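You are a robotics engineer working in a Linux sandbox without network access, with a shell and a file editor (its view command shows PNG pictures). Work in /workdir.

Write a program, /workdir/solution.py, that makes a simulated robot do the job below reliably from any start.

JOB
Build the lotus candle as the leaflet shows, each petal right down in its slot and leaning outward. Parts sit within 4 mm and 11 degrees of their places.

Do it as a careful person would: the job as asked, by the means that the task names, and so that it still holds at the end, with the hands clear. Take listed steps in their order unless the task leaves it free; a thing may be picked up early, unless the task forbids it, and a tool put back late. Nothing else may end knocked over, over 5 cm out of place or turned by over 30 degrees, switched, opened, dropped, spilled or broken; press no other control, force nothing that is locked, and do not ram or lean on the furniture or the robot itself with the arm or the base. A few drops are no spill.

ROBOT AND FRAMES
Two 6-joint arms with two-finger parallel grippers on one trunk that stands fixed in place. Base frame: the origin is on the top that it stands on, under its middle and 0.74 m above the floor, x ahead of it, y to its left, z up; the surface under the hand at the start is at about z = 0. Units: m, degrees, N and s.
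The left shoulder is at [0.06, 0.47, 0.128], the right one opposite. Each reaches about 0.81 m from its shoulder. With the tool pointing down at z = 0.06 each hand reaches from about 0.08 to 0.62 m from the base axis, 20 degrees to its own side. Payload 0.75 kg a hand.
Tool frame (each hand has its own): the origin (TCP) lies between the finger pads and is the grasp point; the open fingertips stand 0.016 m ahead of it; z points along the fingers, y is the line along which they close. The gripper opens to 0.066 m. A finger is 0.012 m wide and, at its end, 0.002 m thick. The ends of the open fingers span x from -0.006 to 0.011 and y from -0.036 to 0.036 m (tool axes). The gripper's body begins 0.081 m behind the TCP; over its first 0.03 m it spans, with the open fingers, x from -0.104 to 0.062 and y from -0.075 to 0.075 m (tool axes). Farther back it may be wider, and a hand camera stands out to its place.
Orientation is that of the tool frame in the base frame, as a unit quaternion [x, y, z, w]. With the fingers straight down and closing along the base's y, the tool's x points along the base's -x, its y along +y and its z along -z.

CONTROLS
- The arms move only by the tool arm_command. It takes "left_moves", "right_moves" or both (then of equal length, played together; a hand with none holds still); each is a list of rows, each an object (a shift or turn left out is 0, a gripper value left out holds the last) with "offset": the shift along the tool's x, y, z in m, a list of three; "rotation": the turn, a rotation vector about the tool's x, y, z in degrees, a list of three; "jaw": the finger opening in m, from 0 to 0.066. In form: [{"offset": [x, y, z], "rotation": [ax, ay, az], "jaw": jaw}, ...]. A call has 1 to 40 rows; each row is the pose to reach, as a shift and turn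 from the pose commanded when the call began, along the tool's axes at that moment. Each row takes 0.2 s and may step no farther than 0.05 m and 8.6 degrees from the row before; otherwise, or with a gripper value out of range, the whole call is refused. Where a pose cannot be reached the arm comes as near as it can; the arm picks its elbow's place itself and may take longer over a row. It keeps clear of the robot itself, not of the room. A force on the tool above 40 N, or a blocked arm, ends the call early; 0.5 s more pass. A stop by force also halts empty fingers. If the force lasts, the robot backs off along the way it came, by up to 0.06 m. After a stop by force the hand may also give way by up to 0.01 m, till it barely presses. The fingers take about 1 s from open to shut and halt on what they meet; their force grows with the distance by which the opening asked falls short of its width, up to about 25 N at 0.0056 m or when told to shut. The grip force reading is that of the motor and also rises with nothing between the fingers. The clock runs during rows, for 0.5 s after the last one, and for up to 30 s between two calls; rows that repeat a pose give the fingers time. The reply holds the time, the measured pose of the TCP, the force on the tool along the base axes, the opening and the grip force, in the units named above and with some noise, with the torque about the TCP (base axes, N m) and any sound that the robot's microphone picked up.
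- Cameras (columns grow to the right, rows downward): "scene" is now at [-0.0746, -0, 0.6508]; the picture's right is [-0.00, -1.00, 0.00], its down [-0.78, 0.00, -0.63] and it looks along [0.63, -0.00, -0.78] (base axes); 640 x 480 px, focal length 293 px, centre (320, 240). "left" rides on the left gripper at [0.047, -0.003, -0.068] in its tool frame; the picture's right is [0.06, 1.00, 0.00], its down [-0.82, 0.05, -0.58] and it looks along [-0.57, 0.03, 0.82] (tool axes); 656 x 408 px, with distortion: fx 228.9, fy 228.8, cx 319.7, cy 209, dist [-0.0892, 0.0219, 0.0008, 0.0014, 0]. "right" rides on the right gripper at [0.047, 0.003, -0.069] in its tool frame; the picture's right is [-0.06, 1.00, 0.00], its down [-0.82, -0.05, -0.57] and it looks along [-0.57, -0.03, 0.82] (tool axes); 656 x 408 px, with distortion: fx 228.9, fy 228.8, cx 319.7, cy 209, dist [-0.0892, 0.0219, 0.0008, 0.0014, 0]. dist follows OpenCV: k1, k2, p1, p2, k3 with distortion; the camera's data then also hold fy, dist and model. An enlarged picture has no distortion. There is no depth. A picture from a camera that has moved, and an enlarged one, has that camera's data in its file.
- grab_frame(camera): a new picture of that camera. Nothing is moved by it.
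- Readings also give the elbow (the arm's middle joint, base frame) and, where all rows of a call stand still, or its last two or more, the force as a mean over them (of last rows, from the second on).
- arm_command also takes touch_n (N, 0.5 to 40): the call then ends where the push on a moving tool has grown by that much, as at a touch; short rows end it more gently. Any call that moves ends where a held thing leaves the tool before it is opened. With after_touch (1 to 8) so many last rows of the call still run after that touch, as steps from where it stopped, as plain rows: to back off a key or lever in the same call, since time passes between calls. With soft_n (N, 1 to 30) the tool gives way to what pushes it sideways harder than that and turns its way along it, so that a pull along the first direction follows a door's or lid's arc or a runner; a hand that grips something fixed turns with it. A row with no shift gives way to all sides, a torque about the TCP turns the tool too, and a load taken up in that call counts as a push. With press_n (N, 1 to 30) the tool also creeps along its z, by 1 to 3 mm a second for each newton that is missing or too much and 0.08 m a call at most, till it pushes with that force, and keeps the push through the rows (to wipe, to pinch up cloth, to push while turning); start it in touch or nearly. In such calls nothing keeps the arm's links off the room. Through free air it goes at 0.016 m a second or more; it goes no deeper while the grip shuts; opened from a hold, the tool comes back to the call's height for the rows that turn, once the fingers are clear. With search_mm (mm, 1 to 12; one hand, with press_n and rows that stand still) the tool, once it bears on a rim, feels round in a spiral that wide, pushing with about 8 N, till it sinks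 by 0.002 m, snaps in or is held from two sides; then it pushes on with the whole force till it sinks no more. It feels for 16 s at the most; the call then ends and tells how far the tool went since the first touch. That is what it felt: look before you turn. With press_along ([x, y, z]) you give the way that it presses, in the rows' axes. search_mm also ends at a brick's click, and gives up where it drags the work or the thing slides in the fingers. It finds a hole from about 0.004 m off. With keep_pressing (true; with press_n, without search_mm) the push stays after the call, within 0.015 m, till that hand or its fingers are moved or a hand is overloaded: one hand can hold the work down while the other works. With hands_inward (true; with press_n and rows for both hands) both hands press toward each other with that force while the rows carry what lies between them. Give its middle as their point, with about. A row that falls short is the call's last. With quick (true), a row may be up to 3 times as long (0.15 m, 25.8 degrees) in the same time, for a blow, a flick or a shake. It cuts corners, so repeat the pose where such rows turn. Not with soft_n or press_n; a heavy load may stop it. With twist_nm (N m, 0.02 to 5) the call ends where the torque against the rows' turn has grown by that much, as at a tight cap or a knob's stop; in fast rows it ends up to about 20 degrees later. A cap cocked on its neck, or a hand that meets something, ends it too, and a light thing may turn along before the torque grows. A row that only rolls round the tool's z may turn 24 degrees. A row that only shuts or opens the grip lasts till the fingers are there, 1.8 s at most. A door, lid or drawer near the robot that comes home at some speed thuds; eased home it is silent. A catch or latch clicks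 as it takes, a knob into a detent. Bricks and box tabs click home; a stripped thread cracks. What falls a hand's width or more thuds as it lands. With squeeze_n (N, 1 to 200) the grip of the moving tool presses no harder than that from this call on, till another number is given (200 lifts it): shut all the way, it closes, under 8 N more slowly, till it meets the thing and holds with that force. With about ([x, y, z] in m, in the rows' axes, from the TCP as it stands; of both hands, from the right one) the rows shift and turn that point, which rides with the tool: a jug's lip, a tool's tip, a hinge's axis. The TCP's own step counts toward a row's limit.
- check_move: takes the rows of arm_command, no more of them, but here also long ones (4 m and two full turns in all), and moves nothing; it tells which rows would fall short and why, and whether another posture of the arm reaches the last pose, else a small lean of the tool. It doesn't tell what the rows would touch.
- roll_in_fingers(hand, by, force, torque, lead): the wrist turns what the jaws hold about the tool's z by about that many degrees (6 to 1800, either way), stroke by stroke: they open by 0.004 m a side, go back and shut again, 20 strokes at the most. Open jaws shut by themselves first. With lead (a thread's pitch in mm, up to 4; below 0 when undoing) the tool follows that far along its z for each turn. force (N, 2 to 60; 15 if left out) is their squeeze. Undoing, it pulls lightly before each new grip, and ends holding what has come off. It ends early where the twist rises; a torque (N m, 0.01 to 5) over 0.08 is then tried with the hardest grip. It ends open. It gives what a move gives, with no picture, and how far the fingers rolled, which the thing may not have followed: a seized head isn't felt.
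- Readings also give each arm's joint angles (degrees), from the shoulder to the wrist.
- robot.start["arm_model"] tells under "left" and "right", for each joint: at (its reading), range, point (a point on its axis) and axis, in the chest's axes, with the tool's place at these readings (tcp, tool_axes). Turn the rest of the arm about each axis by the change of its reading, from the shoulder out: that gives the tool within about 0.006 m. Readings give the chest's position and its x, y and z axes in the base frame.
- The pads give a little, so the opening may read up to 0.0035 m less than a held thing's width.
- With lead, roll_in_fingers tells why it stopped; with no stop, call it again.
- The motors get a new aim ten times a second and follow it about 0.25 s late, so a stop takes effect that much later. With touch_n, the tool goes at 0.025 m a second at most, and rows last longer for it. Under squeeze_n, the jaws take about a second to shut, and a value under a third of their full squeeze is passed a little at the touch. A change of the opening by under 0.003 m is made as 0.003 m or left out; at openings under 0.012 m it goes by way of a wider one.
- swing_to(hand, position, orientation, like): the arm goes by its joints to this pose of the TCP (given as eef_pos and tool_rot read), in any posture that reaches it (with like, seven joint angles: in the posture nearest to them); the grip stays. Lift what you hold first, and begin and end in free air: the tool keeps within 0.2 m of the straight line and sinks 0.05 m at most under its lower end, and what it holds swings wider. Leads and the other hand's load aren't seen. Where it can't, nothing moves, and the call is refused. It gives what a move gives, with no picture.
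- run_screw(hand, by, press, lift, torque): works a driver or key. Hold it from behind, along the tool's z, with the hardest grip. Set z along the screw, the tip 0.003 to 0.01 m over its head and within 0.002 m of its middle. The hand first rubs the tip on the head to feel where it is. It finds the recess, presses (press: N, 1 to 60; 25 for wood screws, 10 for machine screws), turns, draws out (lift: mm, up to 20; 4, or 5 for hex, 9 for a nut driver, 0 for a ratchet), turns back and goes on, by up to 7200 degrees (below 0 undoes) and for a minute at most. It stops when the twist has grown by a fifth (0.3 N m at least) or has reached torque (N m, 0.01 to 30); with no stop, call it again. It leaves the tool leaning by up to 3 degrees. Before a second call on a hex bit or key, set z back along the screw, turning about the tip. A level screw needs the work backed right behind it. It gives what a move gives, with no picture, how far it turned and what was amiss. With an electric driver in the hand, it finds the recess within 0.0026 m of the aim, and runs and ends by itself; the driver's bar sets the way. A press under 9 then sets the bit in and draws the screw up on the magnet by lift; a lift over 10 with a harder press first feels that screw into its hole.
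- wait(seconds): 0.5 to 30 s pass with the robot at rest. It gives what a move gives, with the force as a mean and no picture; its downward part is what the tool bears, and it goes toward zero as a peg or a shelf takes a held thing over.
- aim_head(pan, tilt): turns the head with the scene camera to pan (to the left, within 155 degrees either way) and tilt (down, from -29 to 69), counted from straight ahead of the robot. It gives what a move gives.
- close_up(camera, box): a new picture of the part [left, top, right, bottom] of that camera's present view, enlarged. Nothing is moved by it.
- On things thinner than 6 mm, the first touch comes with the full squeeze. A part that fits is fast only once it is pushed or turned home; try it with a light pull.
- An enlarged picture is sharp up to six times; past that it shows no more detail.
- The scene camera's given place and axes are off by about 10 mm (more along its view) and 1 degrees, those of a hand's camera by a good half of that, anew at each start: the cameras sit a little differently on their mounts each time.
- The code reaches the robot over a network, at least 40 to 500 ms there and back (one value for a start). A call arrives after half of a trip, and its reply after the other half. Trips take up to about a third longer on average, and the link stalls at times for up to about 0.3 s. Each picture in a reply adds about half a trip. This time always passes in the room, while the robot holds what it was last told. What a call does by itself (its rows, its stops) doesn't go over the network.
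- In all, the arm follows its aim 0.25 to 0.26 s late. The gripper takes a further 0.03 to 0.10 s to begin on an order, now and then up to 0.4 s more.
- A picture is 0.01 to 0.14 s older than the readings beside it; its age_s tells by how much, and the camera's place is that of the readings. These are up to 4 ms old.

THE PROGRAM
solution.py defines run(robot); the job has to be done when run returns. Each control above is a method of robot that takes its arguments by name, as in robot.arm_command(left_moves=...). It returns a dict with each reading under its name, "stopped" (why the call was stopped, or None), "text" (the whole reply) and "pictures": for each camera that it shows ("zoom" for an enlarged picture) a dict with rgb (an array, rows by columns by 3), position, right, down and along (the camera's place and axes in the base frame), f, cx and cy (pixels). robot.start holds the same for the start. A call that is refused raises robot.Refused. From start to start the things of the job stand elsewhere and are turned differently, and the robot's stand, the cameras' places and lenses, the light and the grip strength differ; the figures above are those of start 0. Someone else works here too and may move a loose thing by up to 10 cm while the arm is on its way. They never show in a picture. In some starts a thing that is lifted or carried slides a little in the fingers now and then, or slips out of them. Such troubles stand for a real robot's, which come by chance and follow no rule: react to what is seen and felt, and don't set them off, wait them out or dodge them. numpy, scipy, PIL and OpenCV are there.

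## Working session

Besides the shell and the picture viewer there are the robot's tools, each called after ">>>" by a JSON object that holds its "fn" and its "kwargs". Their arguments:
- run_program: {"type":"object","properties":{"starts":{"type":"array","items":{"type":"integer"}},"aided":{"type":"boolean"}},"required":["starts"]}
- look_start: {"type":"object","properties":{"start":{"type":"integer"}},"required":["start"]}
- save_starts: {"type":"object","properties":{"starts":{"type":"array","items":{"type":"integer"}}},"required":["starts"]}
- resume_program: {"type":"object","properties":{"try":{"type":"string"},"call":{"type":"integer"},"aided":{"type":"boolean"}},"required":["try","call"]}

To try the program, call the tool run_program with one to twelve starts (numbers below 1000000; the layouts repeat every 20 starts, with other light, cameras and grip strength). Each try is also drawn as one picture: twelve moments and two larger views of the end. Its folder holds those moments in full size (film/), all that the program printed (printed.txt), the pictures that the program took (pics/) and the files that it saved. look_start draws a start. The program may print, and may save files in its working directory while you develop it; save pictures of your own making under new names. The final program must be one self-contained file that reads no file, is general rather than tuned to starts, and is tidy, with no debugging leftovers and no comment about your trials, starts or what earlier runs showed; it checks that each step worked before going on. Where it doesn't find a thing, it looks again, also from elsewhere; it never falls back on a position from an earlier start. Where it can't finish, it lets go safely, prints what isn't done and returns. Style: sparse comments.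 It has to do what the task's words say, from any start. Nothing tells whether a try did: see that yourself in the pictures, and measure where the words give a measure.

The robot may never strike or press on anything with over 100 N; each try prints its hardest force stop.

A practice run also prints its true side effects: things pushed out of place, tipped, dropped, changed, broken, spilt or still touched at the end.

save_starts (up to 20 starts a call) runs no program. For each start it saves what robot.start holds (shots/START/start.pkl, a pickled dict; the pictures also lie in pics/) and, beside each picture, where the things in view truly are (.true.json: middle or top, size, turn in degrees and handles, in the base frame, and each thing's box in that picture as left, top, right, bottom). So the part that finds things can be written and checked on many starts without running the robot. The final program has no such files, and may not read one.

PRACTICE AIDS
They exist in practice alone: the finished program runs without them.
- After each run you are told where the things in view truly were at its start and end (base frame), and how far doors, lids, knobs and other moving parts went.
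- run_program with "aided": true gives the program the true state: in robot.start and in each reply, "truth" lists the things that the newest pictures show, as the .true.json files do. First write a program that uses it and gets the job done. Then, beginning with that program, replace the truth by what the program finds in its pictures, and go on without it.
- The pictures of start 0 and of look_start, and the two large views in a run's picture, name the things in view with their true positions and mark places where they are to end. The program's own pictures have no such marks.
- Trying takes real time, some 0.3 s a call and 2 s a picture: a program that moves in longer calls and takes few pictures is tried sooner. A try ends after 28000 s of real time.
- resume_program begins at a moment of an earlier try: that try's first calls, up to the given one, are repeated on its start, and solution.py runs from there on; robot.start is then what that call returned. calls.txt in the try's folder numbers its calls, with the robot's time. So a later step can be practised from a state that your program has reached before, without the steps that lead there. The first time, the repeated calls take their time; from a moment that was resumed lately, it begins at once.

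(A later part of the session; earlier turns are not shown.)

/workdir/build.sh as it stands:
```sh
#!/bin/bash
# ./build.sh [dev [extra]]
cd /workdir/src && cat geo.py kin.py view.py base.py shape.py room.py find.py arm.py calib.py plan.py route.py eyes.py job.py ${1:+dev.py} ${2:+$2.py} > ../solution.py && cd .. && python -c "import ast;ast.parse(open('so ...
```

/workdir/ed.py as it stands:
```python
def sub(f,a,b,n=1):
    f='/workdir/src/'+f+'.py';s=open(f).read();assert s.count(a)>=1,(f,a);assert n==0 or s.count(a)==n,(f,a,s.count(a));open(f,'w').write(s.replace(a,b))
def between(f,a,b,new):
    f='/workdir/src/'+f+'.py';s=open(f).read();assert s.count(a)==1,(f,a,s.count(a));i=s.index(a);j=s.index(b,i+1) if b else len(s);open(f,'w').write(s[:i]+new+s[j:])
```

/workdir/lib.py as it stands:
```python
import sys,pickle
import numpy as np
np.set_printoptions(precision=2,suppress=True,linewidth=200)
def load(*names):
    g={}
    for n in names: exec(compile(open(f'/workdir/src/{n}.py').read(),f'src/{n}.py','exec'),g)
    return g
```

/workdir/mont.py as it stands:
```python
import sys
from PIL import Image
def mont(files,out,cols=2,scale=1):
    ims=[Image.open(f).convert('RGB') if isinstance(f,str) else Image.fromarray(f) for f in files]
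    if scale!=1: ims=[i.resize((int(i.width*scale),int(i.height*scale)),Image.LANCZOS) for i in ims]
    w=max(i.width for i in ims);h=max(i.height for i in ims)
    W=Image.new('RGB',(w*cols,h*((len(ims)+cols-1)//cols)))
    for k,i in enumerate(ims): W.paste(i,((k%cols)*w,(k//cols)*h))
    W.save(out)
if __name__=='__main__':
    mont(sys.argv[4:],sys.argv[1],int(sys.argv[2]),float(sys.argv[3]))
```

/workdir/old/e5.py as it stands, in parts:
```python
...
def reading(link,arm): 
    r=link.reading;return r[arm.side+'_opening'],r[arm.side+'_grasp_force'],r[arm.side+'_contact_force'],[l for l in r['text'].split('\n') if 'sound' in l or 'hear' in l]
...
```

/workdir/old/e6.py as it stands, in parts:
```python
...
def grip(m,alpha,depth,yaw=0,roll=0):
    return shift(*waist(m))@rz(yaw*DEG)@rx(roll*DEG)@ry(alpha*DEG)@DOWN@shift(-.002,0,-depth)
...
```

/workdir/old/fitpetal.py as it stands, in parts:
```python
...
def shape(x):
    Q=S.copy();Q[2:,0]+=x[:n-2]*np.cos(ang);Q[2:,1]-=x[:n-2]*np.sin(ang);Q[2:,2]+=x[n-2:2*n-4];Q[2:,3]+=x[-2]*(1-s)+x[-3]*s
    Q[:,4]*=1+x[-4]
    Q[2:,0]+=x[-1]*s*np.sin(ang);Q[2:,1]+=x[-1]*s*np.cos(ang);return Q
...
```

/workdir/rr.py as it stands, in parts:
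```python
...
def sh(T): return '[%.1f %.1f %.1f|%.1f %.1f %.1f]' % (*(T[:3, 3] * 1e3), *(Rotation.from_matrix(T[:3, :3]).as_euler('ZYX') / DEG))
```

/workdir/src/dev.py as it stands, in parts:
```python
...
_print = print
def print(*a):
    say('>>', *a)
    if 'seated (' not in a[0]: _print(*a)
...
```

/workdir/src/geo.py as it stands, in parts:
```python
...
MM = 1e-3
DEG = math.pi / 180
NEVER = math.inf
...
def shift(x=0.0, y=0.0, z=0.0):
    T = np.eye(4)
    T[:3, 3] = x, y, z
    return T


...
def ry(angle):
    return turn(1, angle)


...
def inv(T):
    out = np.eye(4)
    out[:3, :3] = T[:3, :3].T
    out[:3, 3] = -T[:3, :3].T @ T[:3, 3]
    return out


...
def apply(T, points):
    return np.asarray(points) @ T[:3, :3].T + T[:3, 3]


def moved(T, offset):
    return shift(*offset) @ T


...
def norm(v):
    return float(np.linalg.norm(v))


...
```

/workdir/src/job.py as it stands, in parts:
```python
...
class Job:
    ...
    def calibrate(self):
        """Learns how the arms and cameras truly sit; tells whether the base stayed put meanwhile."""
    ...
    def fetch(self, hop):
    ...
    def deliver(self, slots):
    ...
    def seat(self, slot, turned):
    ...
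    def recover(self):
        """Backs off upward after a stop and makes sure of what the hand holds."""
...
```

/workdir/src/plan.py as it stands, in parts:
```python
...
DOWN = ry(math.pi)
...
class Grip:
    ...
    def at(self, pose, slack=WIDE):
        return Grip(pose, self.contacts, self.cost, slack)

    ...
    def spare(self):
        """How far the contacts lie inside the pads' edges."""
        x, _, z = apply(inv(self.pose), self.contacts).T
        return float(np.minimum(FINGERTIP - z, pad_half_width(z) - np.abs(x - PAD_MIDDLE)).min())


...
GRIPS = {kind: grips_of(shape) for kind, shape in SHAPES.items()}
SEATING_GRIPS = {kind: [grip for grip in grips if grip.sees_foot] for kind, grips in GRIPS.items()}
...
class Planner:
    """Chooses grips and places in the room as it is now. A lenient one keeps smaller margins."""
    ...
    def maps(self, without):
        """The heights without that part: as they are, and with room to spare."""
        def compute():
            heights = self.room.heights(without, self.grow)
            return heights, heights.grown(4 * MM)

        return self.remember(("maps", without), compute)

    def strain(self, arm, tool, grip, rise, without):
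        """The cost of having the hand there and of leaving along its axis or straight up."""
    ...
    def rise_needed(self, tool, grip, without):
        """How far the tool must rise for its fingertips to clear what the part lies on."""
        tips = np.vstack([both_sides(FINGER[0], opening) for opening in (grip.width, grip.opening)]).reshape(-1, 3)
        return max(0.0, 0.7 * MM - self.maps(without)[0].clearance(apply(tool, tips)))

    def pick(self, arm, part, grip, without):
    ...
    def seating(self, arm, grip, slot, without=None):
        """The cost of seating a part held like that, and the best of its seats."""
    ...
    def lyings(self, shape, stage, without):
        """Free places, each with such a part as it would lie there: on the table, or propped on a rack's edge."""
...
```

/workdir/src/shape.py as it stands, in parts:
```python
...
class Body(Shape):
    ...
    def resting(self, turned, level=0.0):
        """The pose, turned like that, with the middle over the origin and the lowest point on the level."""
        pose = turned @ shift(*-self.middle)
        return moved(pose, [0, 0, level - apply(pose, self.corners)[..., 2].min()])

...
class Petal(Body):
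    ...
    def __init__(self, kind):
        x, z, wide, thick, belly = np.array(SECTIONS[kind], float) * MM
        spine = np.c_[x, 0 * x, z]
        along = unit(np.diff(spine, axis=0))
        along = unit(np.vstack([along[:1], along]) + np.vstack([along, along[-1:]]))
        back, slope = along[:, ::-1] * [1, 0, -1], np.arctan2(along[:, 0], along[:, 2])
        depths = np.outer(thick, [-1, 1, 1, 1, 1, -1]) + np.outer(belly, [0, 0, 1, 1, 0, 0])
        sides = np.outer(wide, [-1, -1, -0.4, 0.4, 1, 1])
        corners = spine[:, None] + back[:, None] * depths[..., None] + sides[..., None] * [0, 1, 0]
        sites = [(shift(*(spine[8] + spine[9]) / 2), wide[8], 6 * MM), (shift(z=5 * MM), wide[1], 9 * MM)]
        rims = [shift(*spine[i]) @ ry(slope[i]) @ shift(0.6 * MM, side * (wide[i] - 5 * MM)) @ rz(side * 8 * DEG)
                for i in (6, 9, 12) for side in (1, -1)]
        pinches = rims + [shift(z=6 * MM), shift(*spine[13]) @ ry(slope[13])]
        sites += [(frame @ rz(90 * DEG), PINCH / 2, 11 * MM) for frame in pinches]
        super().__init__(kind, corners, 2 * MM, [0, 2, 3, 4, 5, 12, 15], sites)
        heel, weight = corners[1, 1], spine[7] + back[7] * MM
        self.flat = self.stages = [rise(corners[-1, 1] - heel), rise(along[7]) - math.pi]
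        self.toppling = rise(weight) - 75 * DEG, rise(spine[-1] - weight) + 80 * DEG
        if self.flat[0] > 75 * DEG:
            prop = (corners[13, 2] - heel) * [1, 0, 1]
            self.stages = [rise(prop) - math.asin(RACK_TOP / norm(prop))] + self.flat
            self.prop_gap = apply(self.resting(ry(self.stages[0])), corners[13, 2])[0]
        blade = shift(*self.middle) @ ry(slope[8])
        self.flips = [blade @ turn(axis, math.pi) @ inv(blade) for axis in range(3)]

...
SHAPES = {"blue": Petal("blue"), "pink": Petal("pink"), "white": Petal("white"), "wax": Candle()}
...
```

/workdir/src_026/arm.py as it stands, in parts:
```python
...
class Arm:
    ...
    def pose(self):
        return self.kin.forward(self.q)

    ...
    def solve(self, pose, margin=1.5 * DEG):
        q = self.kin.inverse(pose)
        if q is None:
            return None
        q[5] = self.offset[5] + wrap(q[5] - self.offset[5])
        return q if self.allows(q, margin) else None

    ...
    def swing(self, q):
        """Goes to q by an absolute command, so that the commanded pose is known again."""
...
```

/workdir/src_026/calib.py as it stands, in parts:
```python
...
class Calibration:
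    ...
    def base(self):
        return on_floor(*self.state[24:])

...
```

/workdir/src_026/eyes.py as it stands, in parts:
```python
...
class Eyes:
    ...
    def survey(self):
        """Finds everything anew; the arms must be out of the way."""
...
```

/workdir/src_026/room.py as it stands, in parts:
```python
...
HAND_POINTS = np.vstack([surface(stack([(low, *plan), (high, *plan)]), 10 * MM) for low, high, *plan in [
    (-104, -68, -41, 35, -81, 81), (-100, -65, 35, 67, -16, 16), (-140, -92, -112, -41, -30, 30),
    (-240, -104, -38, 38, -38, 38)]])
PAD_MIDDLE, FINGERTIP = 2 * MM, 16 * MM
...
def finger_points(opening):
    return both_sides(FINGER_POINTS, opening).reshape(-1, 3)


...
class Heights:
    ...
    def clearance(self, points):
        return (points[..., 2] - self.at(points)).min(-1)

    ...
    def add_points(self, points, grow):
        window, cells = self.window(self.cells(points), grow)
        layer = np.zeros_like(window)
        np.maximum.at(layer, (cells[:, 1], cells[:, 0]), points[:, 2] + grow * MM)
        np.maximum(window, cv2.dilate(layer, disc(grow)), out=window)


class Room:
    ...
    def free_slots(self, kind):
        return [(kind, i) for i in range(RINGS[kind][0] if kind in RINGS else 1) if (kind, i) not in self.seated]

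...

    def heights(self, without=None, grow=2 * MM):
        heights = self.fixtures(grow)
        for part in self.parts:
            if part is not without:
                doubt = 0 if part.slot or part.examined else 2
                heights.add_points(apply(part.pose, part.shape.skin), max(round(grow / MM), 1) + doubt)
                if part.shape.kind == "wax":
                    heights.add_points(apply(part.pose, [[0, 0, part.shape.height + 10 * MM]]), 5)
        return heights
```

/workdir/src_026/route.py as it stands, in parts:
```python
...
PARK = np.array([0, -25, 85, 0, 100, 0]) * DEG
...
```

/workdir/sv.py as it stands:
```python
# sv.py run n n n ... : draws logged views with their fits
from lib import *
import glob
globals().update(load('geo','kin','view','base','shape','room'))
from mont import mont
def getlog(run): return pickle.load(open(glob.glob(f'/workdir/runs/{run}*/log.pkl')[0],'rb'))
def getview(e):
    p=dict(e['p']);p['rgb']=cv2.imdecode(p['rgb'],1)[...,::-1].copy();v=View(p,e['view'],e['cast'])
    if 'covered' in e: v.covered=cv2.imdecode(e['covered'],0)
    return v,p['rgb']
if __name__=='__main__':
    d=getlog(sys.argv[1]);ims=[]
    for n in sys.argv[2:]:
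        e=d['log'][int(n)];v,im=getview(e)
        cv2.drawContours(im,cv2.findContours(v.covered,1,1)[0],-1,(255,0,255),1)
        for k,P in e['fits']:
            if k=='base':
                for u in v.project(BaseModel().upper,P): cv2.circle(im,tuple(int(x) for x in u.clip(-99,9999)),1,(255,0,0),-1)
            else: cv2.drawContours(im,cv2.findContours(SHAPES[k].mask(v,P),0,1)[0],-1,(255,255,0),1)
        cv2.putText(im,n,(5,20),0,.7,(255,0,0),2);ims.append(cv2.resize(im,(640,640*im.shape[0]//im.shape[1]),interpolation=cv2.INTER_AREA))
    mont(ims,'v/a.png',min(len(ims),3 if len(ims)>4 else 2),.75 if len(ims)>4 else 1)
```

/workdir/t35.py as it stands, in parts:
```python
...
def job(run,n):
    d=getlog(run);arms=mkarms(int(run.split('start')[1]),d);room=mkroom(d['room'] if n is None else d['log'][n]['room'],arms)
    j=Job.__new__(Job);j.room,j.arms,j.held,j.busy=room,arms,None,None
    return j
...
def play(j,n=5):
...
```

```bash
cd /workdir && cat > t36.py <<'E'
from t35 import *
j=job('026_start57',None);room=j.room
p=[p for p in room.parts if p.shape.kind=='white' and not p.slot][0];print(room.free_slots('white'),[sh(r) for r in room.racks],sh(room.base))
for len_ in(False,True):
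    pl=Planner(room,j.arms,len_)
    slot=('white',1)
    ok=[(a.side,round(g.pitch/DEG),round(g.cost,1),round(pl.seating(a,g,slot)[0],1)) for g in SEATING_GRIPS['white'] for a in j.arms if pl.seating(a,g,slot)[0]<NEVER and g.cost<1];print(ok)
    L=pl.lyings(p.shape,0,p);print(len(L))
    for place,ly in L[::3]:
        out=[]
        for g in SEATING_GRIPS['white']:
            if g.cost: continue
            tool=ly.pose@g.pose
            r=pl.rise_needed(tool,g,p);sp=g.at(inv(ly.pose)@moved(tool,[0,0,r])).spare()
            out.append((round(g.pitch/DEG),round(r*1e3,1),round(sp*1e3,1),[round(min(99,pl.strain(a,moved(tool,[0,0,r]),g,.025,p)),1) for a in j.arms]))
        print(sh(ly.pose),out[:6])
E
python t36.py | cut -c1-330
```

```text
[('white', 1)] ['[311.5 157.4 -0.3|4.4 0.4 -0.0]', '[343.2 -399.8 -0.3|72.5 -0.1 0.3]'] [347.8 -106.2 0.0|-0.7 0.0 0.0]
[('right', 0, 0.0, np.float64(0.8)), ('right', 10, 0.0, np.float64(1.1)), ('right', 0, 0.3, np.float64(0.8)), ('right', 0, 0.3, np.float64(0.8)), ('right', 10, 0.3, np.float64(1.1)), ('left', 10, 0.3, np.float64(2.3)), ('right', 10, 0.3, np.float64(1.1)), ('right', -10, 0.5, np.float64(0.7)), ('right', 0, 0.5, np.float64(0.8)), 
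64
[162.3 65.8 1.7|4.4 59.0 0.0] [(-50, 0.0, 8.7, [np.float64(0.7), np.float64(1.0)]), (-40, 0.0, 8.7, [np.float64(0.7), np.float64(1.6)]), (-30, 0.0, 8.7, [np.float64(0.7), 99]), (-20, 0.0, 8.7, [99, 99]), (-10, 0.0, 8.7, [99, 99]), (0, 0.0, 8.7, [99, 99])]
[157.7 125.6 1.7|4.4 59.0 0.0] [(-50, 0.0, 8.7, [np.float64(0.7), 99]), (-40, 0.0, 8.7, [np.float64(0.7), 99]), (-30, 0.0, 8.7, [np.float64(0.7), 99]), (-20, 0.0, 8.7, [99, 99]), (-10, 0.0, 8.7, [99, 99]), (0, 0.0, 8.7, [99, 99])]
[153.1 185.4 1.7|4.4 59.0 0.0] [(-50, 0.0, 8.7, [np.float64(0.7), 99]), (-40, 0.0, 8.7, [np.float64(0.7), 99]), (-30, 0.0, 8.7, [np.float64(0.7), 99]), (-20, 0.0, 8.7, [99, 99]), (-10, 0.0, 8.7, [99, 99]), (0, 0.0, 8.7, [99, 99])]
[403.1 8.2 1.7|94.4 59.0 -0.0] [(-50, 0.0, 8.7, [np.float64(0.7), 99]), (-40, 0.0, 8.7, [np.float64(0.7), 99]), (-30, 0.0, 8.7, [np.float64(0.7), 99]), (-20, 0.0, 8.7, [99, 99]), (-10, 0.0, 8.7, [99, 99]), (0, 0.0, 8.7, [99, 99])]
[243.6 -4.0 1.7|94.4 59.0 -0.0] [(-50, 0.0, 8.7, [np.float64(0.7), np.float64(1.0)]), (-40, 0.0, 8.7, [np.float64(0.7), 99]), (-30, 0.0, 8.7, [np.float64(0.7), 99]), (-20, 0.0, 8.7, [99, 99]), (-10, 0.0, 8.7, [99, 99]), (0, 0.0, 8.7, [99, 99])]
[463.7 209.2 1.7|-175.6 59.0 0.0] [(-50, 0.0, 8.7, [np.float64(0.7), 99]), (-40, 0.0, 8.7, [np.float64(0.7), 99]), (-30, 0.0, 8.7, [np.float64(0.7), 99]), (-20, 0.0, 8.7, [99, 99]), (-10, 0.0, 8.7, [99, 99]), (0, 0.0, 8.7, [99, 99])]
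[468.3 149.4 1.7|-175.6 59.0 0.0] [(-50, 0.0, 8.7, [np.float64(0.7), 99]), (-40, 0.0, 8.7, [np.float64(0.7), 99]), (-30, 0.0, 8.7, [np.float64(0.7), 99]), (-20, 0.0, 8.7, [99, 99]), (-10, 0.0, 8.7, [99, 99]), (0, 0.0, 8.7, [99, 99])]
[472.9 89.5 1.7|-175.6 59.0 0.0] [(-50, 0.0, 8.7, [np.float64(0.7), 99]), (-40, 0.0, 8.7, [np.float64(1.4), 99]), (-30, 0.0, 8.7, [np.float64(1.4), 99]), (-20, 0.0, 8.7, [99, 99]), (-10, 0.0, 8.7, [99, 99]), (0, 0.0, 8.7, [99, 99])]
[259.7 309.6 1.7|-85.6 59.0 -0.0] [(-50, 0.0, 8.7, [np.float64(0.7), 99]), (-40, 0.0, 8.7, [np.float64(0.7), 99]), (-30, 0.0, 8.7, [np.float64(0.7), 99]), (-20, 0.0, 8.7, [99, 99]), (-10, 0.0, 8.7, [99, 99]), (0, 0.0, 8.7, [99, 99])]
[319.5 314.2 1.7|-85.6 59.0 -0.0] [(-50, 0.0, 8.7, [np.float64(0.7), 99]), (-40, 0.0, 8.7, [np.float64(0.7), 99]), (-30, 0.0, 8.7, [np.float64(0.7), 99]), (-20, 0.0, 8.7, [99, 99]), (-10, 0.0, 8.7, [99, 99]), (0, 0.0, 8.7, [99, 99])]
[379.3 318.8 1.7|-85.6 59.0 -0.0] [(-50, 0.0, 8.7, [np.float64(0.7), 99]), (-40, 0.0, 8.7, [np.float64(0.7), 99]), (-30, 0.0, 8.7, [np.float64(0.7), 99]), (-20, 0.0, 8.7, [99, 99]), (-10, 0.0, 8.7, [99, 99]), (0, 0.0, 8.7, [99, 99])]
[296.4 -548.3 1.7|72.5 59.0 -0.0] [(-50, 0.0, 8.7, [99, np.float64(0.7)]), (-40, 0.0, 8.7, [99, np.float64(0.7)]), (-30, 0.0, 8.7, [99, np.float64(0.7)]), (-20, 0.0, 8.7, [99, 99]), (-10, 0.0, 8.7, [99, 99]), (0, 0.0, 8.7, [99, 99])]
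[239.2 -530.3 1.7|72.5 59.0 -0.0] [(-50, 0.0, 8.7, [99, np.float64(0.7)]), (-40, 0.0, 8.7, [99, np.float64(0.7)]), (-30, 0.0, 8.7, [99, np.float64(0.7)]), (-20, 0.0, 8.7, [99, 99]), (-10, 0.0, 8.7, [99, 99]), (0, 0.0, 8.7, [99, 99])]
[509.7 -389.2 1.7|162.5 59.0 0.0] [(-50, 0.0, 8.7, [99, np.float64(0.7)]), (-40, 0.0, 8.7, [99, np.float64(0.7)]), (-30, 0.0, 8.7, [99, np.float64(0.7)]), (-20, 0.0, 8.7, [99, 99]), (-10, 0.0, 8.7, [99, 99]), (0, 0.0, 8.7, [99, 99])]
[491.7 -446.5 1.7|162.5 59.0 0.0] [(-50, 0.0, 8.7, [99, np.float64(0.7)]), (-40, 0.0, 8.7, [99, np.float64(0.7)]), (-30, 0.0, 8.7, [99, np.float64(0.7)]), (-20, 0.0, 8.7, [99, 99]), (-10, 0.0, 8.7, [99, 99]), (0, 0.0, 8.7, [99, 99])]
[473.7 -503.7 1.7|162.5 59.0 0.0] [(-50, 0.0, 8.7, [99, np.float64(0.7)]), (-40, 0.0, 8.7, [99, np.float64(0.7)]), (-30, 0.0, 8.7, [99, np.float64(0.7)]), (-20, 0.0, 8.7, [99, 99]), (-10, 0.0, 8.7, [99, 99]), (0, 0.0, 8.7, [99, 99])]
[332.6 -233.2 1.7|-107.5 59.0 0.0] [(-50, 0.0, 8.7, [99, np.float64(0.7)]), (-40, 0.0, 8.7, [99, np.float64(0.7)]), (-30, 0.0, 8.7, [99, np.float64(0.7)]), (-20, 0.0, 8.7, [99, 99]), (-10, 0.0, 8.7, [99, 99]), (0, 0.0, 8.7, [99, 99])]
[389.9 -251.2 1.7|-107.5 59.0 0.0] [(-50, 0.0, 8.7, [99, np.float64(0.7)]), (-40, 0.0, 8.7, [99, np.float64(0.7)]), (-30, 0.0, 8.7, [99, np.float64(0.7)]), (-20, 0.0, 8.7, [99, 99]), (-10, 0.0, 8.7, [99, 99]), (0, 0.0, 8.7, [99, 99])]
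[447.1 -269.2 1.7|-107.5 59.0 0.0] [(-50, 0.0, 8.7, [99, np.float64(0.7)]), (-40, 0.0, 8.7, [99, np.float64(0.7)]), (-30, 0.0, 8.7, [99, np.float64(0.7)]), (-20, 0.0, 8.7, [99, 99]), (-10, 0.0, 8.7, [99, 99]), (0, 0.0, 8.7, [99, 99])]
[182.6 -391.2 1.7|-17.5 59.0 0.0] [(-50, 0.0, 8.7, [99, np.float64(0.7)]), (-40, 0.0, 8.7, [99, np.float64(0.7)]), (-30, 0.0, 8.7, [99, np.float64(0.7)]), (-20, 0.0, 8.7, [99, 99]), (-10, 0.0, 8.7, [99, 99]), (0, 0.0, 8.7, [99, 99])]
[200.6 -334.0 1.7|-17.5 59.0 0.0] [(-50, 0.0, 8.7, [99, np.float64(0.7)]), (-40, 0.0, 8.7, [99, np.float64(0.7)]), (-30, 0.0, 8.7, [99, np.float64(0.7)]), (-20, 0.0, 8.7, [99, 99]), (-10, 0.0, 8.7, [99, 99]), (0, 0.0, 8.7, [99, 99])]
[218.6 -276.7 1.7|-17.5 59.0 0.0] [(-50, 0.0, 8.7, [99, np.float64(0.7)]), (-40, 0.0, 8.7, [99, np.float64(0.7)]), (-30, 0.0, 8.7, [99, np.float64(0.7)]), (-20, 0.0, 8.7, [99, 99]), (-10, 0.0, 8.7, [99, 99]), (0, 0.0, 8.7, [99, 99])]
[('right', -10, 0.0, np.float64(0.7)), ('right', 0, 0.0, np.float64(0.8)), ('right', 10, 0.0, np.float64(1.1)), ('right', 0, 0.3, np.float64(0.8)), ('right', 0, 0.3, np.float64(0.8)), ('right', 10, 0.3, np.float64(1.1)), ('left', 10, 0.3, np.float64(2.3)), ('right', 10, 0.3, np.float64(1.1)), ('right', -20, 0.5, np.float64(0.8))
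66
[162.3 65.8 1.7|4.4 59.0 0.0] [(-50, 0.0, 8.7, [np.float64(0.0), np.float64(0.3)]), (-40, 0.0, 8.7, [np.float64(0.7), np.float64(1.6)]), (-30, 0.0, 8.7, [np.float64(0.7), 99]), (-20, 0.0, 8.7, [99, 99]), (-10, 0.0, 8.7, [99, 99]), (0, 0.0, 8.7, [99, 99])]
[157.7 125.6 1.7|4.4 59.0 0.0] [(-50, 0.0, 8.7, [np.float64(0.0), 99]), (-40, 0.0, 8.7, [np.float64(0.7), 99]), (-30, 0.0, 8.7, [np.float64(0.7), 99]), (-20, 0.0, 8.7, [99, 99]), (-10, 0.0, 8.7, [99, 99]), (0, 0.0, 8.7, [99, 99])]
[153.1 185.4 1.7|4.4 59.0 0.0] [(-50, 0.0, 8.7, [np.float64(0.0), 99]), (-40, 0.0, 8.7, [np.float64(0.7), 99]), (-30, 0.0, 8.7, [np.float64(0.7), 99]), (-20, 0.0, 8.7, [99, 99]), (-10, 0.0, 8.7, [99, 99]), (0, 0.0, 8.7, [99, 99])]
[403.1 8.2 1.7|94.4 59.0 -0.0] [(-50, 0.0, 8.7, [np.float64(0.0), 99]), (-40, 0.0, 8.7, [np.float64(0.7), 99]), (-30, 0.0, 8.7, [np.float64(0.7), 99]), (-20, 0.0, 8.7, [99, 99]), (-10, 0.0, 8.7, [99, 99]), (0, 0.0, 8.7, [99, 99])]
[263.5 -2.5 1.7|94.4 59.0 -0.0] [(-50, 0.0, 8.7, [np.float64(0.0), np.float64(0.5)]), (-40, 0.0, 8.7, [np.float64(0.7), 99]), (-30, 0.0, 8.7, [np.float64(0.7), 99]), (-20, 0.0, 8.7, [99, 99]), (-10, 0.0, 8.7, [99, 99]), (0, 0.0, 8.7, [99, 99])]
[462.2 229.1 1.7|-175.6 59.0 0.0] [(-50, 0.0, 8.7, [np.float64(0.0), 99]), (-40, 0.0, 8.7, [np.float64(0.7), 99]), (-30, 0.0, 8.7, [np.float64(0.7), 99]), (-20, 0.0, 8.7, [99, 99]), (-10, 0.0, 8.7, [99, 99]), (0, 0.0, 8.7, [99, 99])]
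[466.8 169.3 1.7|-175.6 59.0 0.0] [(-50, 0.0, 8.7, [np.float64(0.0), 99]), (-40, 0.0, 8.7, [np.float64(0.7), 99]), (-30, 0.0, 8.7, [np.float64(0.7), 99]), (-20, 0.0, 8.7, [99, 99]), (-10, 0.0, 8.7, [99, 99]), (0, 0.0, 8.7, [99, 99])]
[471.3 109.5 1.7|-175.6 59.0 0.0] [(-50, 0.0, 8.7, [np.float64(0.0), 99]), (-40, 0.0, 8.7, [np.float64(0.7), 99]), (-30, 0.0, 8.7, [np.float64(0.7), 99]), (-20, 0.0, 8.7, [99, 99]), (-10, 0.0, 8.7, [99, 99]), (0, 0.0, 8.7, [99, 99])]
[239.7 308.1 1.7|-85.6 59.0 -0.0] [(-50, 0.0, 8.7, [np.float64(0.0), 99]), (-40, 0.0, 8.7, [np.float64(0.7), 99]), (-30, 0.0, 8.7, [np.float64(0.7), 99]), (-20, 0.0, 8.7, [99, 99]), (-10, 0.0, 8.7, [99, 99]), (0, 0.0, 8.7, [99, 99])]
[299.6 312.7 1.7|-85.6 59.0 -0.0] [(-50, 0.0, 8.7, [np.float64(0.0), 99]), (-40, 0.0, 8.7, [np.float64(0.7), 99]), (-30, 0.0, 8.7, [np.float64(0.7), 99]), (-20, 0.0, 8.7, [99, 99]), (-10, 0.0, 8.7, [99, 99]), (0, 0.0, 8.7, [99, 99])]
[359.4 317.3 1.7|-85.6 59.0 -0.0] [(-50, 0.0, 8.7, [np.float64(0.0), 99]), (-40, 0.0, 8.7, [np.float64(0.7), 99]), (-30, 0.0, 8.7, [np.float64(0.7), 99]), (-20, 0.0, 8.7, [99, 99]), (-10, 0.0, 8.7, [99, 99]), (0, 0.0, 8.7, [99, 99])]
[315.5 -554.3 1.7|72.5 59.0 -0.0] [(-50, 0.0, 8.7, [99, np.float64(0.0)]), (-40, 0.0, 8.7, [99, np.float64(0.7)]), (-30, 0.0, 8.7, [99, np.float64(0.7)]), (-20, 0.0, 8.7, [99, 99]), (-10, 0.0, 8.7, [99, 99]), (0, 0.0, 8.7, [99, 99])]
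[258.3 -536.3 1.7|72.5 59.0 -0.0] [(-50, 0.0, 8.7, [99, np.float64(0.0)]), (-40, 0.0, 8.7, [99, np.float64(0.7)]), (-30, 0.0, 8.7, [99, np.float64(0.7)]), (-20, 0.0, 8.7, [99, 99]), (-10, 0.0, 8.7, [99, 99]), (0, 0.0, 8.7, [99, 99])]
[515.7 -370.1 1.7|162.5 59.0 0.0] [(-50, 0.0, 8.7, [99, np.float64(0.0)]), (-40, 0.0, 8.7, [99, np.float64(0.7)]), (-30, 0.0, 8.7, [99, np.float64(0.7)]), (-20, 0.0, 8.7, [99, 99]), (-10, 0.0, 8.7, [99, 99]), (0, 0.0, 8.7, [99, 99])]
[497.7 -427.4 1.7|162.5 59.0 0.0] [(-50, 0.0, 8.7, [99, np.float64(0.0)]), (-40, 0.0, 8.7, [99, np.float64(0.7)]), (-30, 0.0, 8.7, [99, np.float64(0.7)]), (-20, 0.0, 8.7, [99, 99]), (-10, 0.0, 8.7, [99, 99]), (0, 0.0, 8.7, [99, 99])]
[479.7 -484.6 1.7|162.5 59.0 0.0] [(-50, 0.0, 8.7, [99, np.float64(0.0)]), (-40, 0.0, 8.7, [99, np.float64(0.7)]), (-30, 0.0, 8.7, [99, np.float64(0.7)]), (-20, 0.0, 8.7, [99, 99]), (-10, 0.0, 8.7, [99, 99]), (0, 0.0, 8.7, [99, 99])]
[313.5 -227.2 1.7|-107.5 59.0 0.0] [(-50, 0.0, 8.7, [99, np.float64(0.0)]), (-40, 0.0, 8.7, [99, np.float64(0.7)]), (-30, 0.0, 8.7, [99, np.float64(0.7)]), (-20, 0.0, 8.7, [99, 99]), (-10, 0.0, 8.7, [99, 99]), (0, 0.0, 8.7, [99, 99])]
[370.8 -245.2 1.7|-107.5 59.0 0.0] [(-50, 0.0, 8.7, [99, np.float64(0.0)]), (-40, 0.0, 8.7, [99, np.float64(0.7)]), (-30, 0.0, 8.7, [99, np.float64(0.7)]), (-20, 0.0, 8.7, [99, 99]), (-10, 0.0, 8.7, [99, 99]), (0, 0.0, 8.7, [99, 99])]
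[428.0 -263.2 1.7|-107.5 59.0 0.0] [(-50, 0.0, 8.7, [99, np.float64(0.0)]), (-40, 0.0, 8.7, [99, np.float64(0.7)]), (-30, 0.0, 8.7, [99, np.float64(0.7)]), (-20, 0.0, 8.7, [99, 99]), (-10, 0.0, 8.7, [99, 99]), (0, 0.0, 8.7, [99, 99])]
[170.6 -429.4 1.7|-17.5 59.0 0.0] [(-50, 0.0, 8.7, [99, np.float64(2.1)]), (-40, 0.0, 8.7, [99, np.float64(1.4)]), (-30, 0.0, 8.7, [99, np.float64(1.3)]), (-20, 0.0, 8.7, [99, 99]), (-10, 0.0, 8.7, [99, 99]), (0, 0.0, 8.7, [99, 99])]
[188.6 -372.1 1.7|-17.5 59.0 0.0] [(-50, 0.0, 8.7, [99, np.float64(0.7)]), (-40, 0.0, 8.7, [99, np.float64(0.7)]), (-30, 0.0, 8.7, [99, np.float64(0.7)]), (-20, 0.0, 8.7, [99, 99]), (-10, 0.0, 8.7, [99, 99]), (0, 0.0, 8.7, [99, 99])]
[206.6 -314.9 1.7|-17.5 59.0 0.0] [(-50, 0.0, 8.7, [99, np.float64(0.0)]), (-40, 0.0, 8.7, [99, np.float64(0.7)]), (-30, 0.0, 8.7, [99, np.float64(0.7)]), (-20, 0.0, 8.7, [99, 99]), (-10, 0.0, 8.7, [99, 99]), (0, 0.0, 8.7, [99, 99])]
```

```bash
cd /workdir && cat > t36.py <<'E'
from t35 import *
j=job('026_start57',None);room=j.room
p=[p for p in room.parts if p.shape.kind=='white' and not p.slot][0]
pl=Planner(room,j.arms,True);H=pl.maps(p)[0];S=p.shape;slot=('white',1)
site=S.sites[0][0]
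for depth in(6,12):
  print('depth',depth)
  for pitch in range(-60,1,10):
    G=site@ry(pitch*DEG)@DOWN@shift(-PAD_MIDDLE,0,-depth*MM)
    T=room.seat(slot)@G
    out=['seat fingers %.0f (narrow %.0f, shut %.0f) body %.0f'%tuple(H.clearance(apply(T,P))*1e3 for P in(finger_points(.044),finger_points(.037),finger_points(.031),HAND_POINTS))]
    for st,lev in((0,.02),(1,0)):
        T=S.resting(ry(S.stages[st]))@G
        out.append('stage%d tips %.1f body %.0f'%(st,apply(T,finger_points(.04))[:,2].min()*1e3,(apply(T,HAND_POINTS)[:,2].min()-lev)*1e3))
    print(pitch,out)
E
python t36.py; cat src/base.py | head -60
```

```text
depth 6
-60 ['seat fingers -26 (narrow -26, shut -20) body -28', 'stage0 tips 7.6 body 68', 'stage1 tips -7.0 body 54']
-50 ['seat fingers -21 (narrow -20, shut -16) body -9', 'stage0 tips 6.9 body 64', 'stage1 tips -7.1 body 28']
-40 ['seat fingers -15 (narrow -15, shut -10) body 8', 'stage0 tips 6.3 body 53', 'stage1 tips -6.9 body 2']
-30 ['seat fingers -9 (narrow -9, shut -4) body 19', 'stage0 tips 6.0 body 28', 'stage1 tips -6.4 body -24']
-20 ['seat fingers -3 (narrow -2, shut 2) body 28', 'stage0 tips 6.1 body 2', 'stage1 tips -5.5 body -49']
-10 ['seat fingers 3 (narrow 4, shut 8) body 37', 'stage0 tips 6.6 body -24', 'stage1 tips -9.1 body -73']
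0 ['seat fingers 14 (narrow 14, shut 14) body 54', 'stage0 tips 7.4 body -50', 'stage1 tips -19.9 body -94']
depth 12
-60 ['seat fingers -24 (narrow -18, shut -13) body -28', 'stage0 tips 13.6 body 74', 'stage1 tips -1.4 body 59']
-50 ['seat fingers -19 (narrow -13, shut -7) body -12', 'stage0 tips 12.8 body 70', 'stage1 tips -2.0 body 33']
-40 ['seat fingers -13 (narrow -9, shut -2) body 7', 'stage0 tips 12.0 body 59', 'stage1 tips -2.4 body 7']
-30 ['seat fingers -7 (narrow -5, shut 1) body 25', 'stage0 tips 11.3 body 33', 'stage1 tips -2.6 body -20']
-20 ['seat fingers -0 (narrow 3, shut 6) body 35', 'stage0 tips 10.8 body 7', 'stage1 tips -2.6 body -46']
-10 ['seat fingers 7 (narrow 9, shut 14) body 43', 'stage0 tips 10.5 body -20', 'stage1 tips -7.2 body -71']
0 ['seat fingers 20 (narrow 20, shut 20) body 60', 'stage0 tips 10.5 body -46', 'stage1 tips -19.0 body -93']


# ---------------------------------------------------------------- the lotus base

RINGS = {"blue": (8, 69 * MM, 26 * MM, 22.5 * DEG), "pink": (6, 47 * MM, 39 * MM, 0.0),
         "white": (4, 27 * MM, 52 * MM, 45 * DEG)}
TIERS = [(109 * MM, 9 * MM), (80.8 * MM, 26 * MM), (58 * MM, 39 * MM), (36 * MM, 52 * MM)]
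SLOT_HALF = np.array([2.7, 8.4]) * MM
CHAMFER = 1.53 * MM
HOLE_RADIUS = 16.4 * MM


def slot_pose(kind, index):
    """Mouth of a slot in the base's frame, x pointing outward."""
    count, radius, top, phase = RINGS.get(kind, (1, 0.0, TIERS[-1][1], 0.0))
    return rz(phase + 2 * math.pi * index / count) @ shift(radius, 0, top)


def circle(count):
    angles = np.arange(count) * 2 * math.pi / count
    return np.c_[np.cos(angles), np.sin(angles), np.zeros(count)]


def level_tangents(outward):
    return np.cross([0, 0, 1.0], outward)


class BaseModel:
    def __init__(self):
        mouth, outward = [], []
        for side in (1, -1):
            for y in np.linspace(-6.5, 6.5, 5) * MM:
                mouth.append([side * SLOT_HALF[0], y, 0])
                outward.append([side, 0, 0])
            for x in (-1.3 * MM, 1.3 * MM):
                mouth.append([x, side * SLOT_HALF[1], 0])
                outward.append([0, side, 0])
        self.slots = [(kind, i) for kind in RINGS for i in range(RINGS[kind][0])]
        poses = [slot_pose(*slot) for slot in self.slots]
        walls = np.vstack([apply(T, mouth) for T in poses] + [circle(32) * HOLE_RADIUS + [0, 0, TIERS[-1][1]]])
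        self.outward = np.vstack([np.array(outward) @ T[:3, :3].T for T in poses] + [circle(32)])
        bevel = np.r_[np.full(len(walls) - 32, CHAMFER), np.full(32, 1.02 * MM)][:, None]
        self.upper = walls + self.outward * bevel
        self.lower = walls - bevel * [0, 0, 1]
        self.owner = np.r_[np.repeat(np.arange(len(poses)), len(mouth)), np.full(32, len(poses))]
        self.filled = set()

    def in_sight(self, view, pose, points):
        eye = apply(inv(pose), view.pose[:3, 3])
        seen = view.shows(view.project(points, pose))
        for radius, top in TIERS[2:]:
            way = (top - points[:, 2]) / (eye[2] - points[:, 2])
            above = points + (eye - points) * way[:, None]
            seen &= (way < 1e-4) | (np.hypot(above[:, 0], above[:, 1]) > radius + MM)
        return seen

    def mouths(self, view, pose):
        free = ~np.isin(self.owner, [i for i, slot in enumerate(self.slots) if slot in self.filled])
        keep = free & self.in_sight(view, pose, self.upper)
        return self.upper[keep], self.lower[keep], self.outward[keep]
```

```bash
cd /workdir && python - <<'E'
from ed import *
sub('shape','''        sites = [(shift(*(spine[8] + spine[9]) / 2), wide[8], 6 * MM), (shift(z=5 * MM), wide[1], 9 * MM)]
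''','''        widest = shift(*(spine[8] + spine[9]) / 2)
        sites = [(widest, wide[8], 6 * MM), (shift(z=5 * MM), wide[1], 9 * MM), (widest @ ry(-5 * DEG), wide[8], 12 * MM)]
''')
sub('room','''                doubt = 0 if part.slot or part.examined else 2
                heights.add_points(apply(part.pose, part.shape.skin), max(round(grow / MM), 1) + doubt)
''','''                doubt = 0 if part.slot or part.examined else 2
                give = 4 * MM if part.slot and not grow else 0.0
                heights.add_points(apply(part.pose, part.shape.skin) - [0, 0, give], max(round(grow / MM), 1) + doubt)
''')
sub('room','''    def heights(self, without=None, grow=2 * MM):
''','''    def heights(self, without=None, grow=2 * MM):
        """Heights of everything. With no margin asked for, seated parts may be brushed, as they have play."""
''')
E
grep -n "heights(" src/*.py; python t35.py 026_start57: 026_start54: | cut -c1-200
```

```text
src/job.py:31:        return Router(arm, self.room.heights(held and held.part), np.vstack(points), share * margin)
src/plan.py:148:            heights = self.room.heights(without, self.grow)
src/room.py:175:    def heights(self, without=None, grow=2 * MM):
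026_start57:
   [('wax', '[200.9 -111.8 -0.0|13.3 0.1 -0.1]'), ('white', '[113.1 -20.0 2.6|0.0 81.6 0.0]')]
  hop 8s w31 right [113.1 -20.0 2.6|0.0 81.6 0.0]->('table', ('white', 1)) p-80 k0.0 c7.8 open13 spare 3.7
  lay 4s ('7.7', '[515.7 -370.1 2.2|162.5 59.0 0.0]', '[515.7 -370.1 1.7|162.5 59.0 0.0]')
  hop 8s w31 right [515.7 -370.1 1.7|162.5 59.0 0.0]->('white', 1) p-25 k4.0 c7.6 open13 spare 4.0
  hop 0s w31 right [200.9 -111.8 -0.0|13.3 0.1 -0.1]->('wax', 0) p-9 k0.0 c0.0 open13 spare 9.0
026_start54:
   [('wax', '[149.8 0.2 -0.0|37.1 -0.3 -0.2]'), ('pink', '[230.0 -35.5 11.5|-108.8 -60.9 179.5]')]
  hop 10s w37 left [230.0 -35.5 11.5|-108.8 -60.9 179.5]->('table', ('pink', 0)) p119 k0.0 c19.0 open13 spare 1.0
  lay 4s ('17.6', '[91.3 132.4 12.0|-60.0 -60.8 180.0]', '[91.3 132.4 11.5|-60.0 -60.8 180.0]')
  hop 6s w16 left [91.3 132.4 11.5|-60.0 -60.8 180.0]->('table', ('pink', 0)) p160 k1.0 c5.3 open13 spare 6.3
  lay 4s ('3.8', '[100.2 150.0 61.7|-0.0 46.2 180.0]', '[118.4 150.0 2.3|180.0 68.8 0.0]')
  hop 0s w37 left [118.4 150.0 2.3|180.0 68.8 0.0]->('pink', 0) p-30 k0.0 c1.1 open13 spare 4.1
  hop 1s w31 right [324.6 -186.0 8.2|-2.8 3.6 0.1]->('white', 1) p-20 k0.3 c0.4 open13 spare 7.2
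```

```bash
cd /workdir && python sv.py 026_start51 118 119 120 121 && cat > t37.py <<'E'
from t35 import *
j=job('026_start51',120);room=j.room
p=[p for p in room.parts if p.shape.kind=='blue' and not p.slot][0];p.examined=True;print(sh(room.base),list(room.seated),norm((p.middle-room.base[:3,3])[:2]))
pl=Planner(room,j.arms,True);H=pl.maps(p)[0]
for g in GRIPS['blue']:
    T=p.pose@g.pose
    if T[2,2]<-.6 and g.width<.01:
        r=pl.rise_needed(T,g,p);T=moved(T,[0,0,r])
        print(round(g.width*1e3),'tilt %.0f rise %.1f spare %.1f'%(np.degrees(np.arccos(-T[2,2])),r*1e3,g.at(inv(p.pose)@T).spare()*1e3),'fing %.0f %.0f body %.0f'%tuple(H.clearance(apply(T,P))*1e3 for P in(finger_points(g.opening),finger_points(.012),HAND_POINTS)),[a.solve(T) is not None for a in j.arms])
E
python t37.py
```

```text
[350.8 -93.4 0.0|-3.0 0.0 0.0] [('blue', 2), ('blue', 4), ('blue', 0), ('blue', 6), ('blue', 3), ('blue', 1), ('blue', 7)] 0.12532075356727657
6 tilt 51 rise 0.0 spare 5.0 fing -57 -53 body -19 [False, True]
6 tilt 51 rise 0.0 spare 5.0 fing -57 -53 body -38 [True, True]
6 tilt 42 rise 1.1 spare 4.2 fing -54 -50 body -8 [False, True]
6 tilt 42 rise 1.1 spare 4.2 fing -54 -50 body 16 [True, True]
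6 tilt 40 rise 51.8 spare -34.9 fing -1 2 body 74 [True, True]
6 tilt 40 rise 51.8 spare -34.9 fing -1 2 body 76 [True, True]
6 tilt 45 rise 53.3 spare -32.6 fing 1 5 body 41 [False, False]
6 tilt 45 rise 53.3 spare -32.6 fing 1 5 body 50 [False, False]
6 tilt 53 rise 9.7 spare -0.8 fing -2 2 body -12 [False, False]
6 tilt 53 rise 9.7 spare -0.8 fing -2 2 body -15 [False, False]
6 tilt 48 rise 0.0 spare 5.0 fing -10 -7 body -9 [True, False]
6 tilt 48 rise 0.0 spare 5.0 fing -10 -7 body -10 [True, False]
6 tilt 50 rise 0.0 spare 5.0 fing -11 -7 body -16 [True, False]
6 tilt 50 rise 0.0 spare 5.0 fing -11 -7 body -14 [True, False]
```

View /workdir/v/a.png

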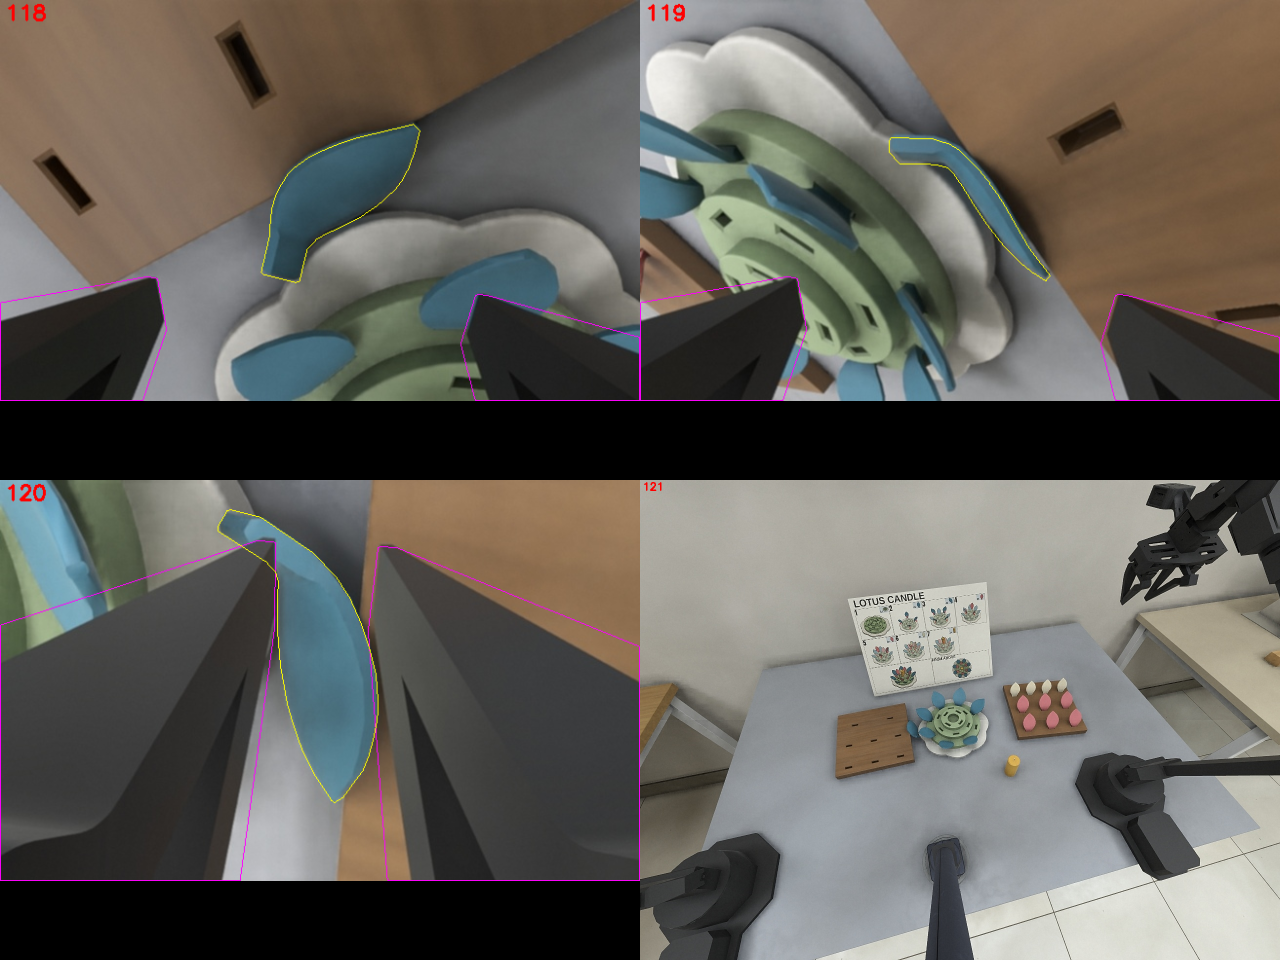

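```bash
cd /workdir && grep -h -A2 " DROP" runs/026_*/dev.txt | grep "jaw 0.0" | awk '{print $NF}' | sort | uniq -c; grep -h "jaw 0.0" runs/025_*/dev.txt | awk '{print int($NF)}' | sort -n | uniq -c
cat > src/x2.py <<'E'


# ---- experiment: pinch petals in their racks
def xbuild(self):
    for arm in self.arms: arm.swing(PARK)
    self.calibrate(); self.eyes.survey()
    for kind, sites in (('blue', [5, 7, 10]), ('pink', [5, 10]), ('white', [5, 7])):
        for s in sites:
            try:
                pl = Planner(self.room, self.arms, True)
                site = SHAPES[kind].sites[s][0]
                gs = [g for g in GRIPS[kind] if g.width < .012 and norm(g.contacts.mean(0) - site[:3, 3]) < 1e-4]
                hops = [h for p in self.room.parts if p.shape.kind == kind and p.racked for g in gs for a in self.arms for h in [pl.pick(a, p, g, p)] if h]
                hop = min(hops, key=lambda h: h.cost + h.grip.pitch ** 2)
                _print('PINCH', kind, s, hop.cost, hop.grip.pitch / DEG)
                self.fetch(hop)
                if self.held:
                    _print('  held', hop.arm.opening, self.link.reading[hop.arm.side + '_grasp_force'])
                    self.deliver([])
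                    if self.held: self.deliver([])
            except Trouble as t:
                _print('  trouble', t, hop.arm.opening); self.recover()
Job.build = xbuild
E
./build.sh dev x2
```

```text
     16 0.0
      5 14
      1 15
     28 29
     32 30
     64 35
     11 36
      1 37
      1 38
     80 39
     21 40
2731 solution.py
```

>>> {"fn": "run_program", "kwargs": {"starts": [0]}}

```text
start 0: the program ran to its end; ended at 228 s after 106 calls; force stops 0; side effects: none; picture: runs/027_start0/film.png
truly, at the start (base frame, m): lotus base middle [0.342, 0.015, 0.026], turned -94.0 degrees; lotus petal middle [0.224, 0.357, 0.035], turned -99.0 degrees; lotus petal middle [0.212, 0.288, 0.035], turned -99.0 degrees; lotus petal middle [0.201, 0.219, 0.035], turned -99.0 degrees; lotus petal middle [0.321, 0.399, 0.002], turned 84.0 degrees; lotus petal middle [0.281, 0.277, 0.035], turned -99.0 degrees; lotus petal middle [0.27, 0.208, 0.035], turned -99.0 degrees; lotus petal middle [0.497, 0.228, 0.002], turned 56.0 degrees; lotus petal middle [0.342, 0.214, 0.035], turned -99.0 degrees; lotus petal middle [0.188, -0.28, 0.039], turned -57.0 degrees; lotus petal middle [0.226, -0.339, 0.039], turned -57.0 degrees; lotus petal middle [0.264, -0.398, 0.039], turned -57.0 degrees; lotus petal middle [0.247, -0.242, 0.039], turned -57.0 degrees; lotus petal middle [0.285, -0.301, 0.039], turned -57.0 degrees; lotus petal middle [0.323, -0.36, 0.039], turned -57.0 degrees; lotus petal middle [0.295, -0.201, 0.038], turned -57.0 degrees
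truly, at the end (base frame, m): lotus base middle [0.342, 0.015, 0.026], turned -94.0 degrees; lotus petal middle [0.223, 0.357, 0.035], turned -99.0 degrees; lotus petal middle [0.211, 0.288, 0.035], turned -99.0 degrees; lotus petal middle [0.2, 0.219, 0.035], turned -99.0 degrees; lotus petal middle [0.321, 0.399, 0.002], turned 84.0 degrees; lotus petal middle [0.152, 0.012, 0.009], turned 57.0 degrees; lotus petal middle [0.269, 0.208, 0.035], turned -99.0 degrees; lotus petal middle [0.497, 0.228, 0.002], turned 56.0 degrees; lotus petal middle [0.341, 0.214, 0.035], turned -99.0 degrees; lotus petal middle [0.186, -0.282, 0.039], turned -56.0 degrees; lotus petal middle [0.224, -0.34, 0.039], turned -56.0 degrees; lotus petal middle [0.263, -0.399, 0.039], turned -56.0 degrees; lotus petal middle [0.099, -0.106, 0.002], turned -105.0 degrees; lotus petal middle [0.283, -0.302, 0.039], turned -56.0 degrees; lotus petal middle [0.117, -0.072, 0.002], turned -80.0 degrees; lotus petal middle [0.438, -0.141, 0.003], turned -92.0 degrees
PINCH blue 5 4.0 50.98082765376828
The blue petal is not as expected; looking again.
PINCH blue 7 4.0 49.22518485214982
  held 0.0038 24.9
PINCH blue 10 4.0 47.69465587998672
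The blue petal is not as expected; looking again.
PINCH pink 5 4.0 27.751047552927925
  held 0.0035 25.4
PINCH pink 10 4.0 31.05136448452614
  held 0.0038 25.1
PINCH white 5 4.0 8.98948029749884
  held 0.0035 25.2
PINCH white 7 4.0 4.649176170600264
The white petal is not as expected; looking again.
Not seated: blue petal 1, blue petal 3, blue petal 5, blue petal 7, blue petal 2, blue petal 4, blue petal 6, blue petal 8, pink petal 2, pink petal 4, pink petal 6, pink petal 1, pink petal 3, pink petal 5, white petal 1, white petal 2, white petal 3, white petal 4, candle 1
time 228 calls 106 seated 0
```

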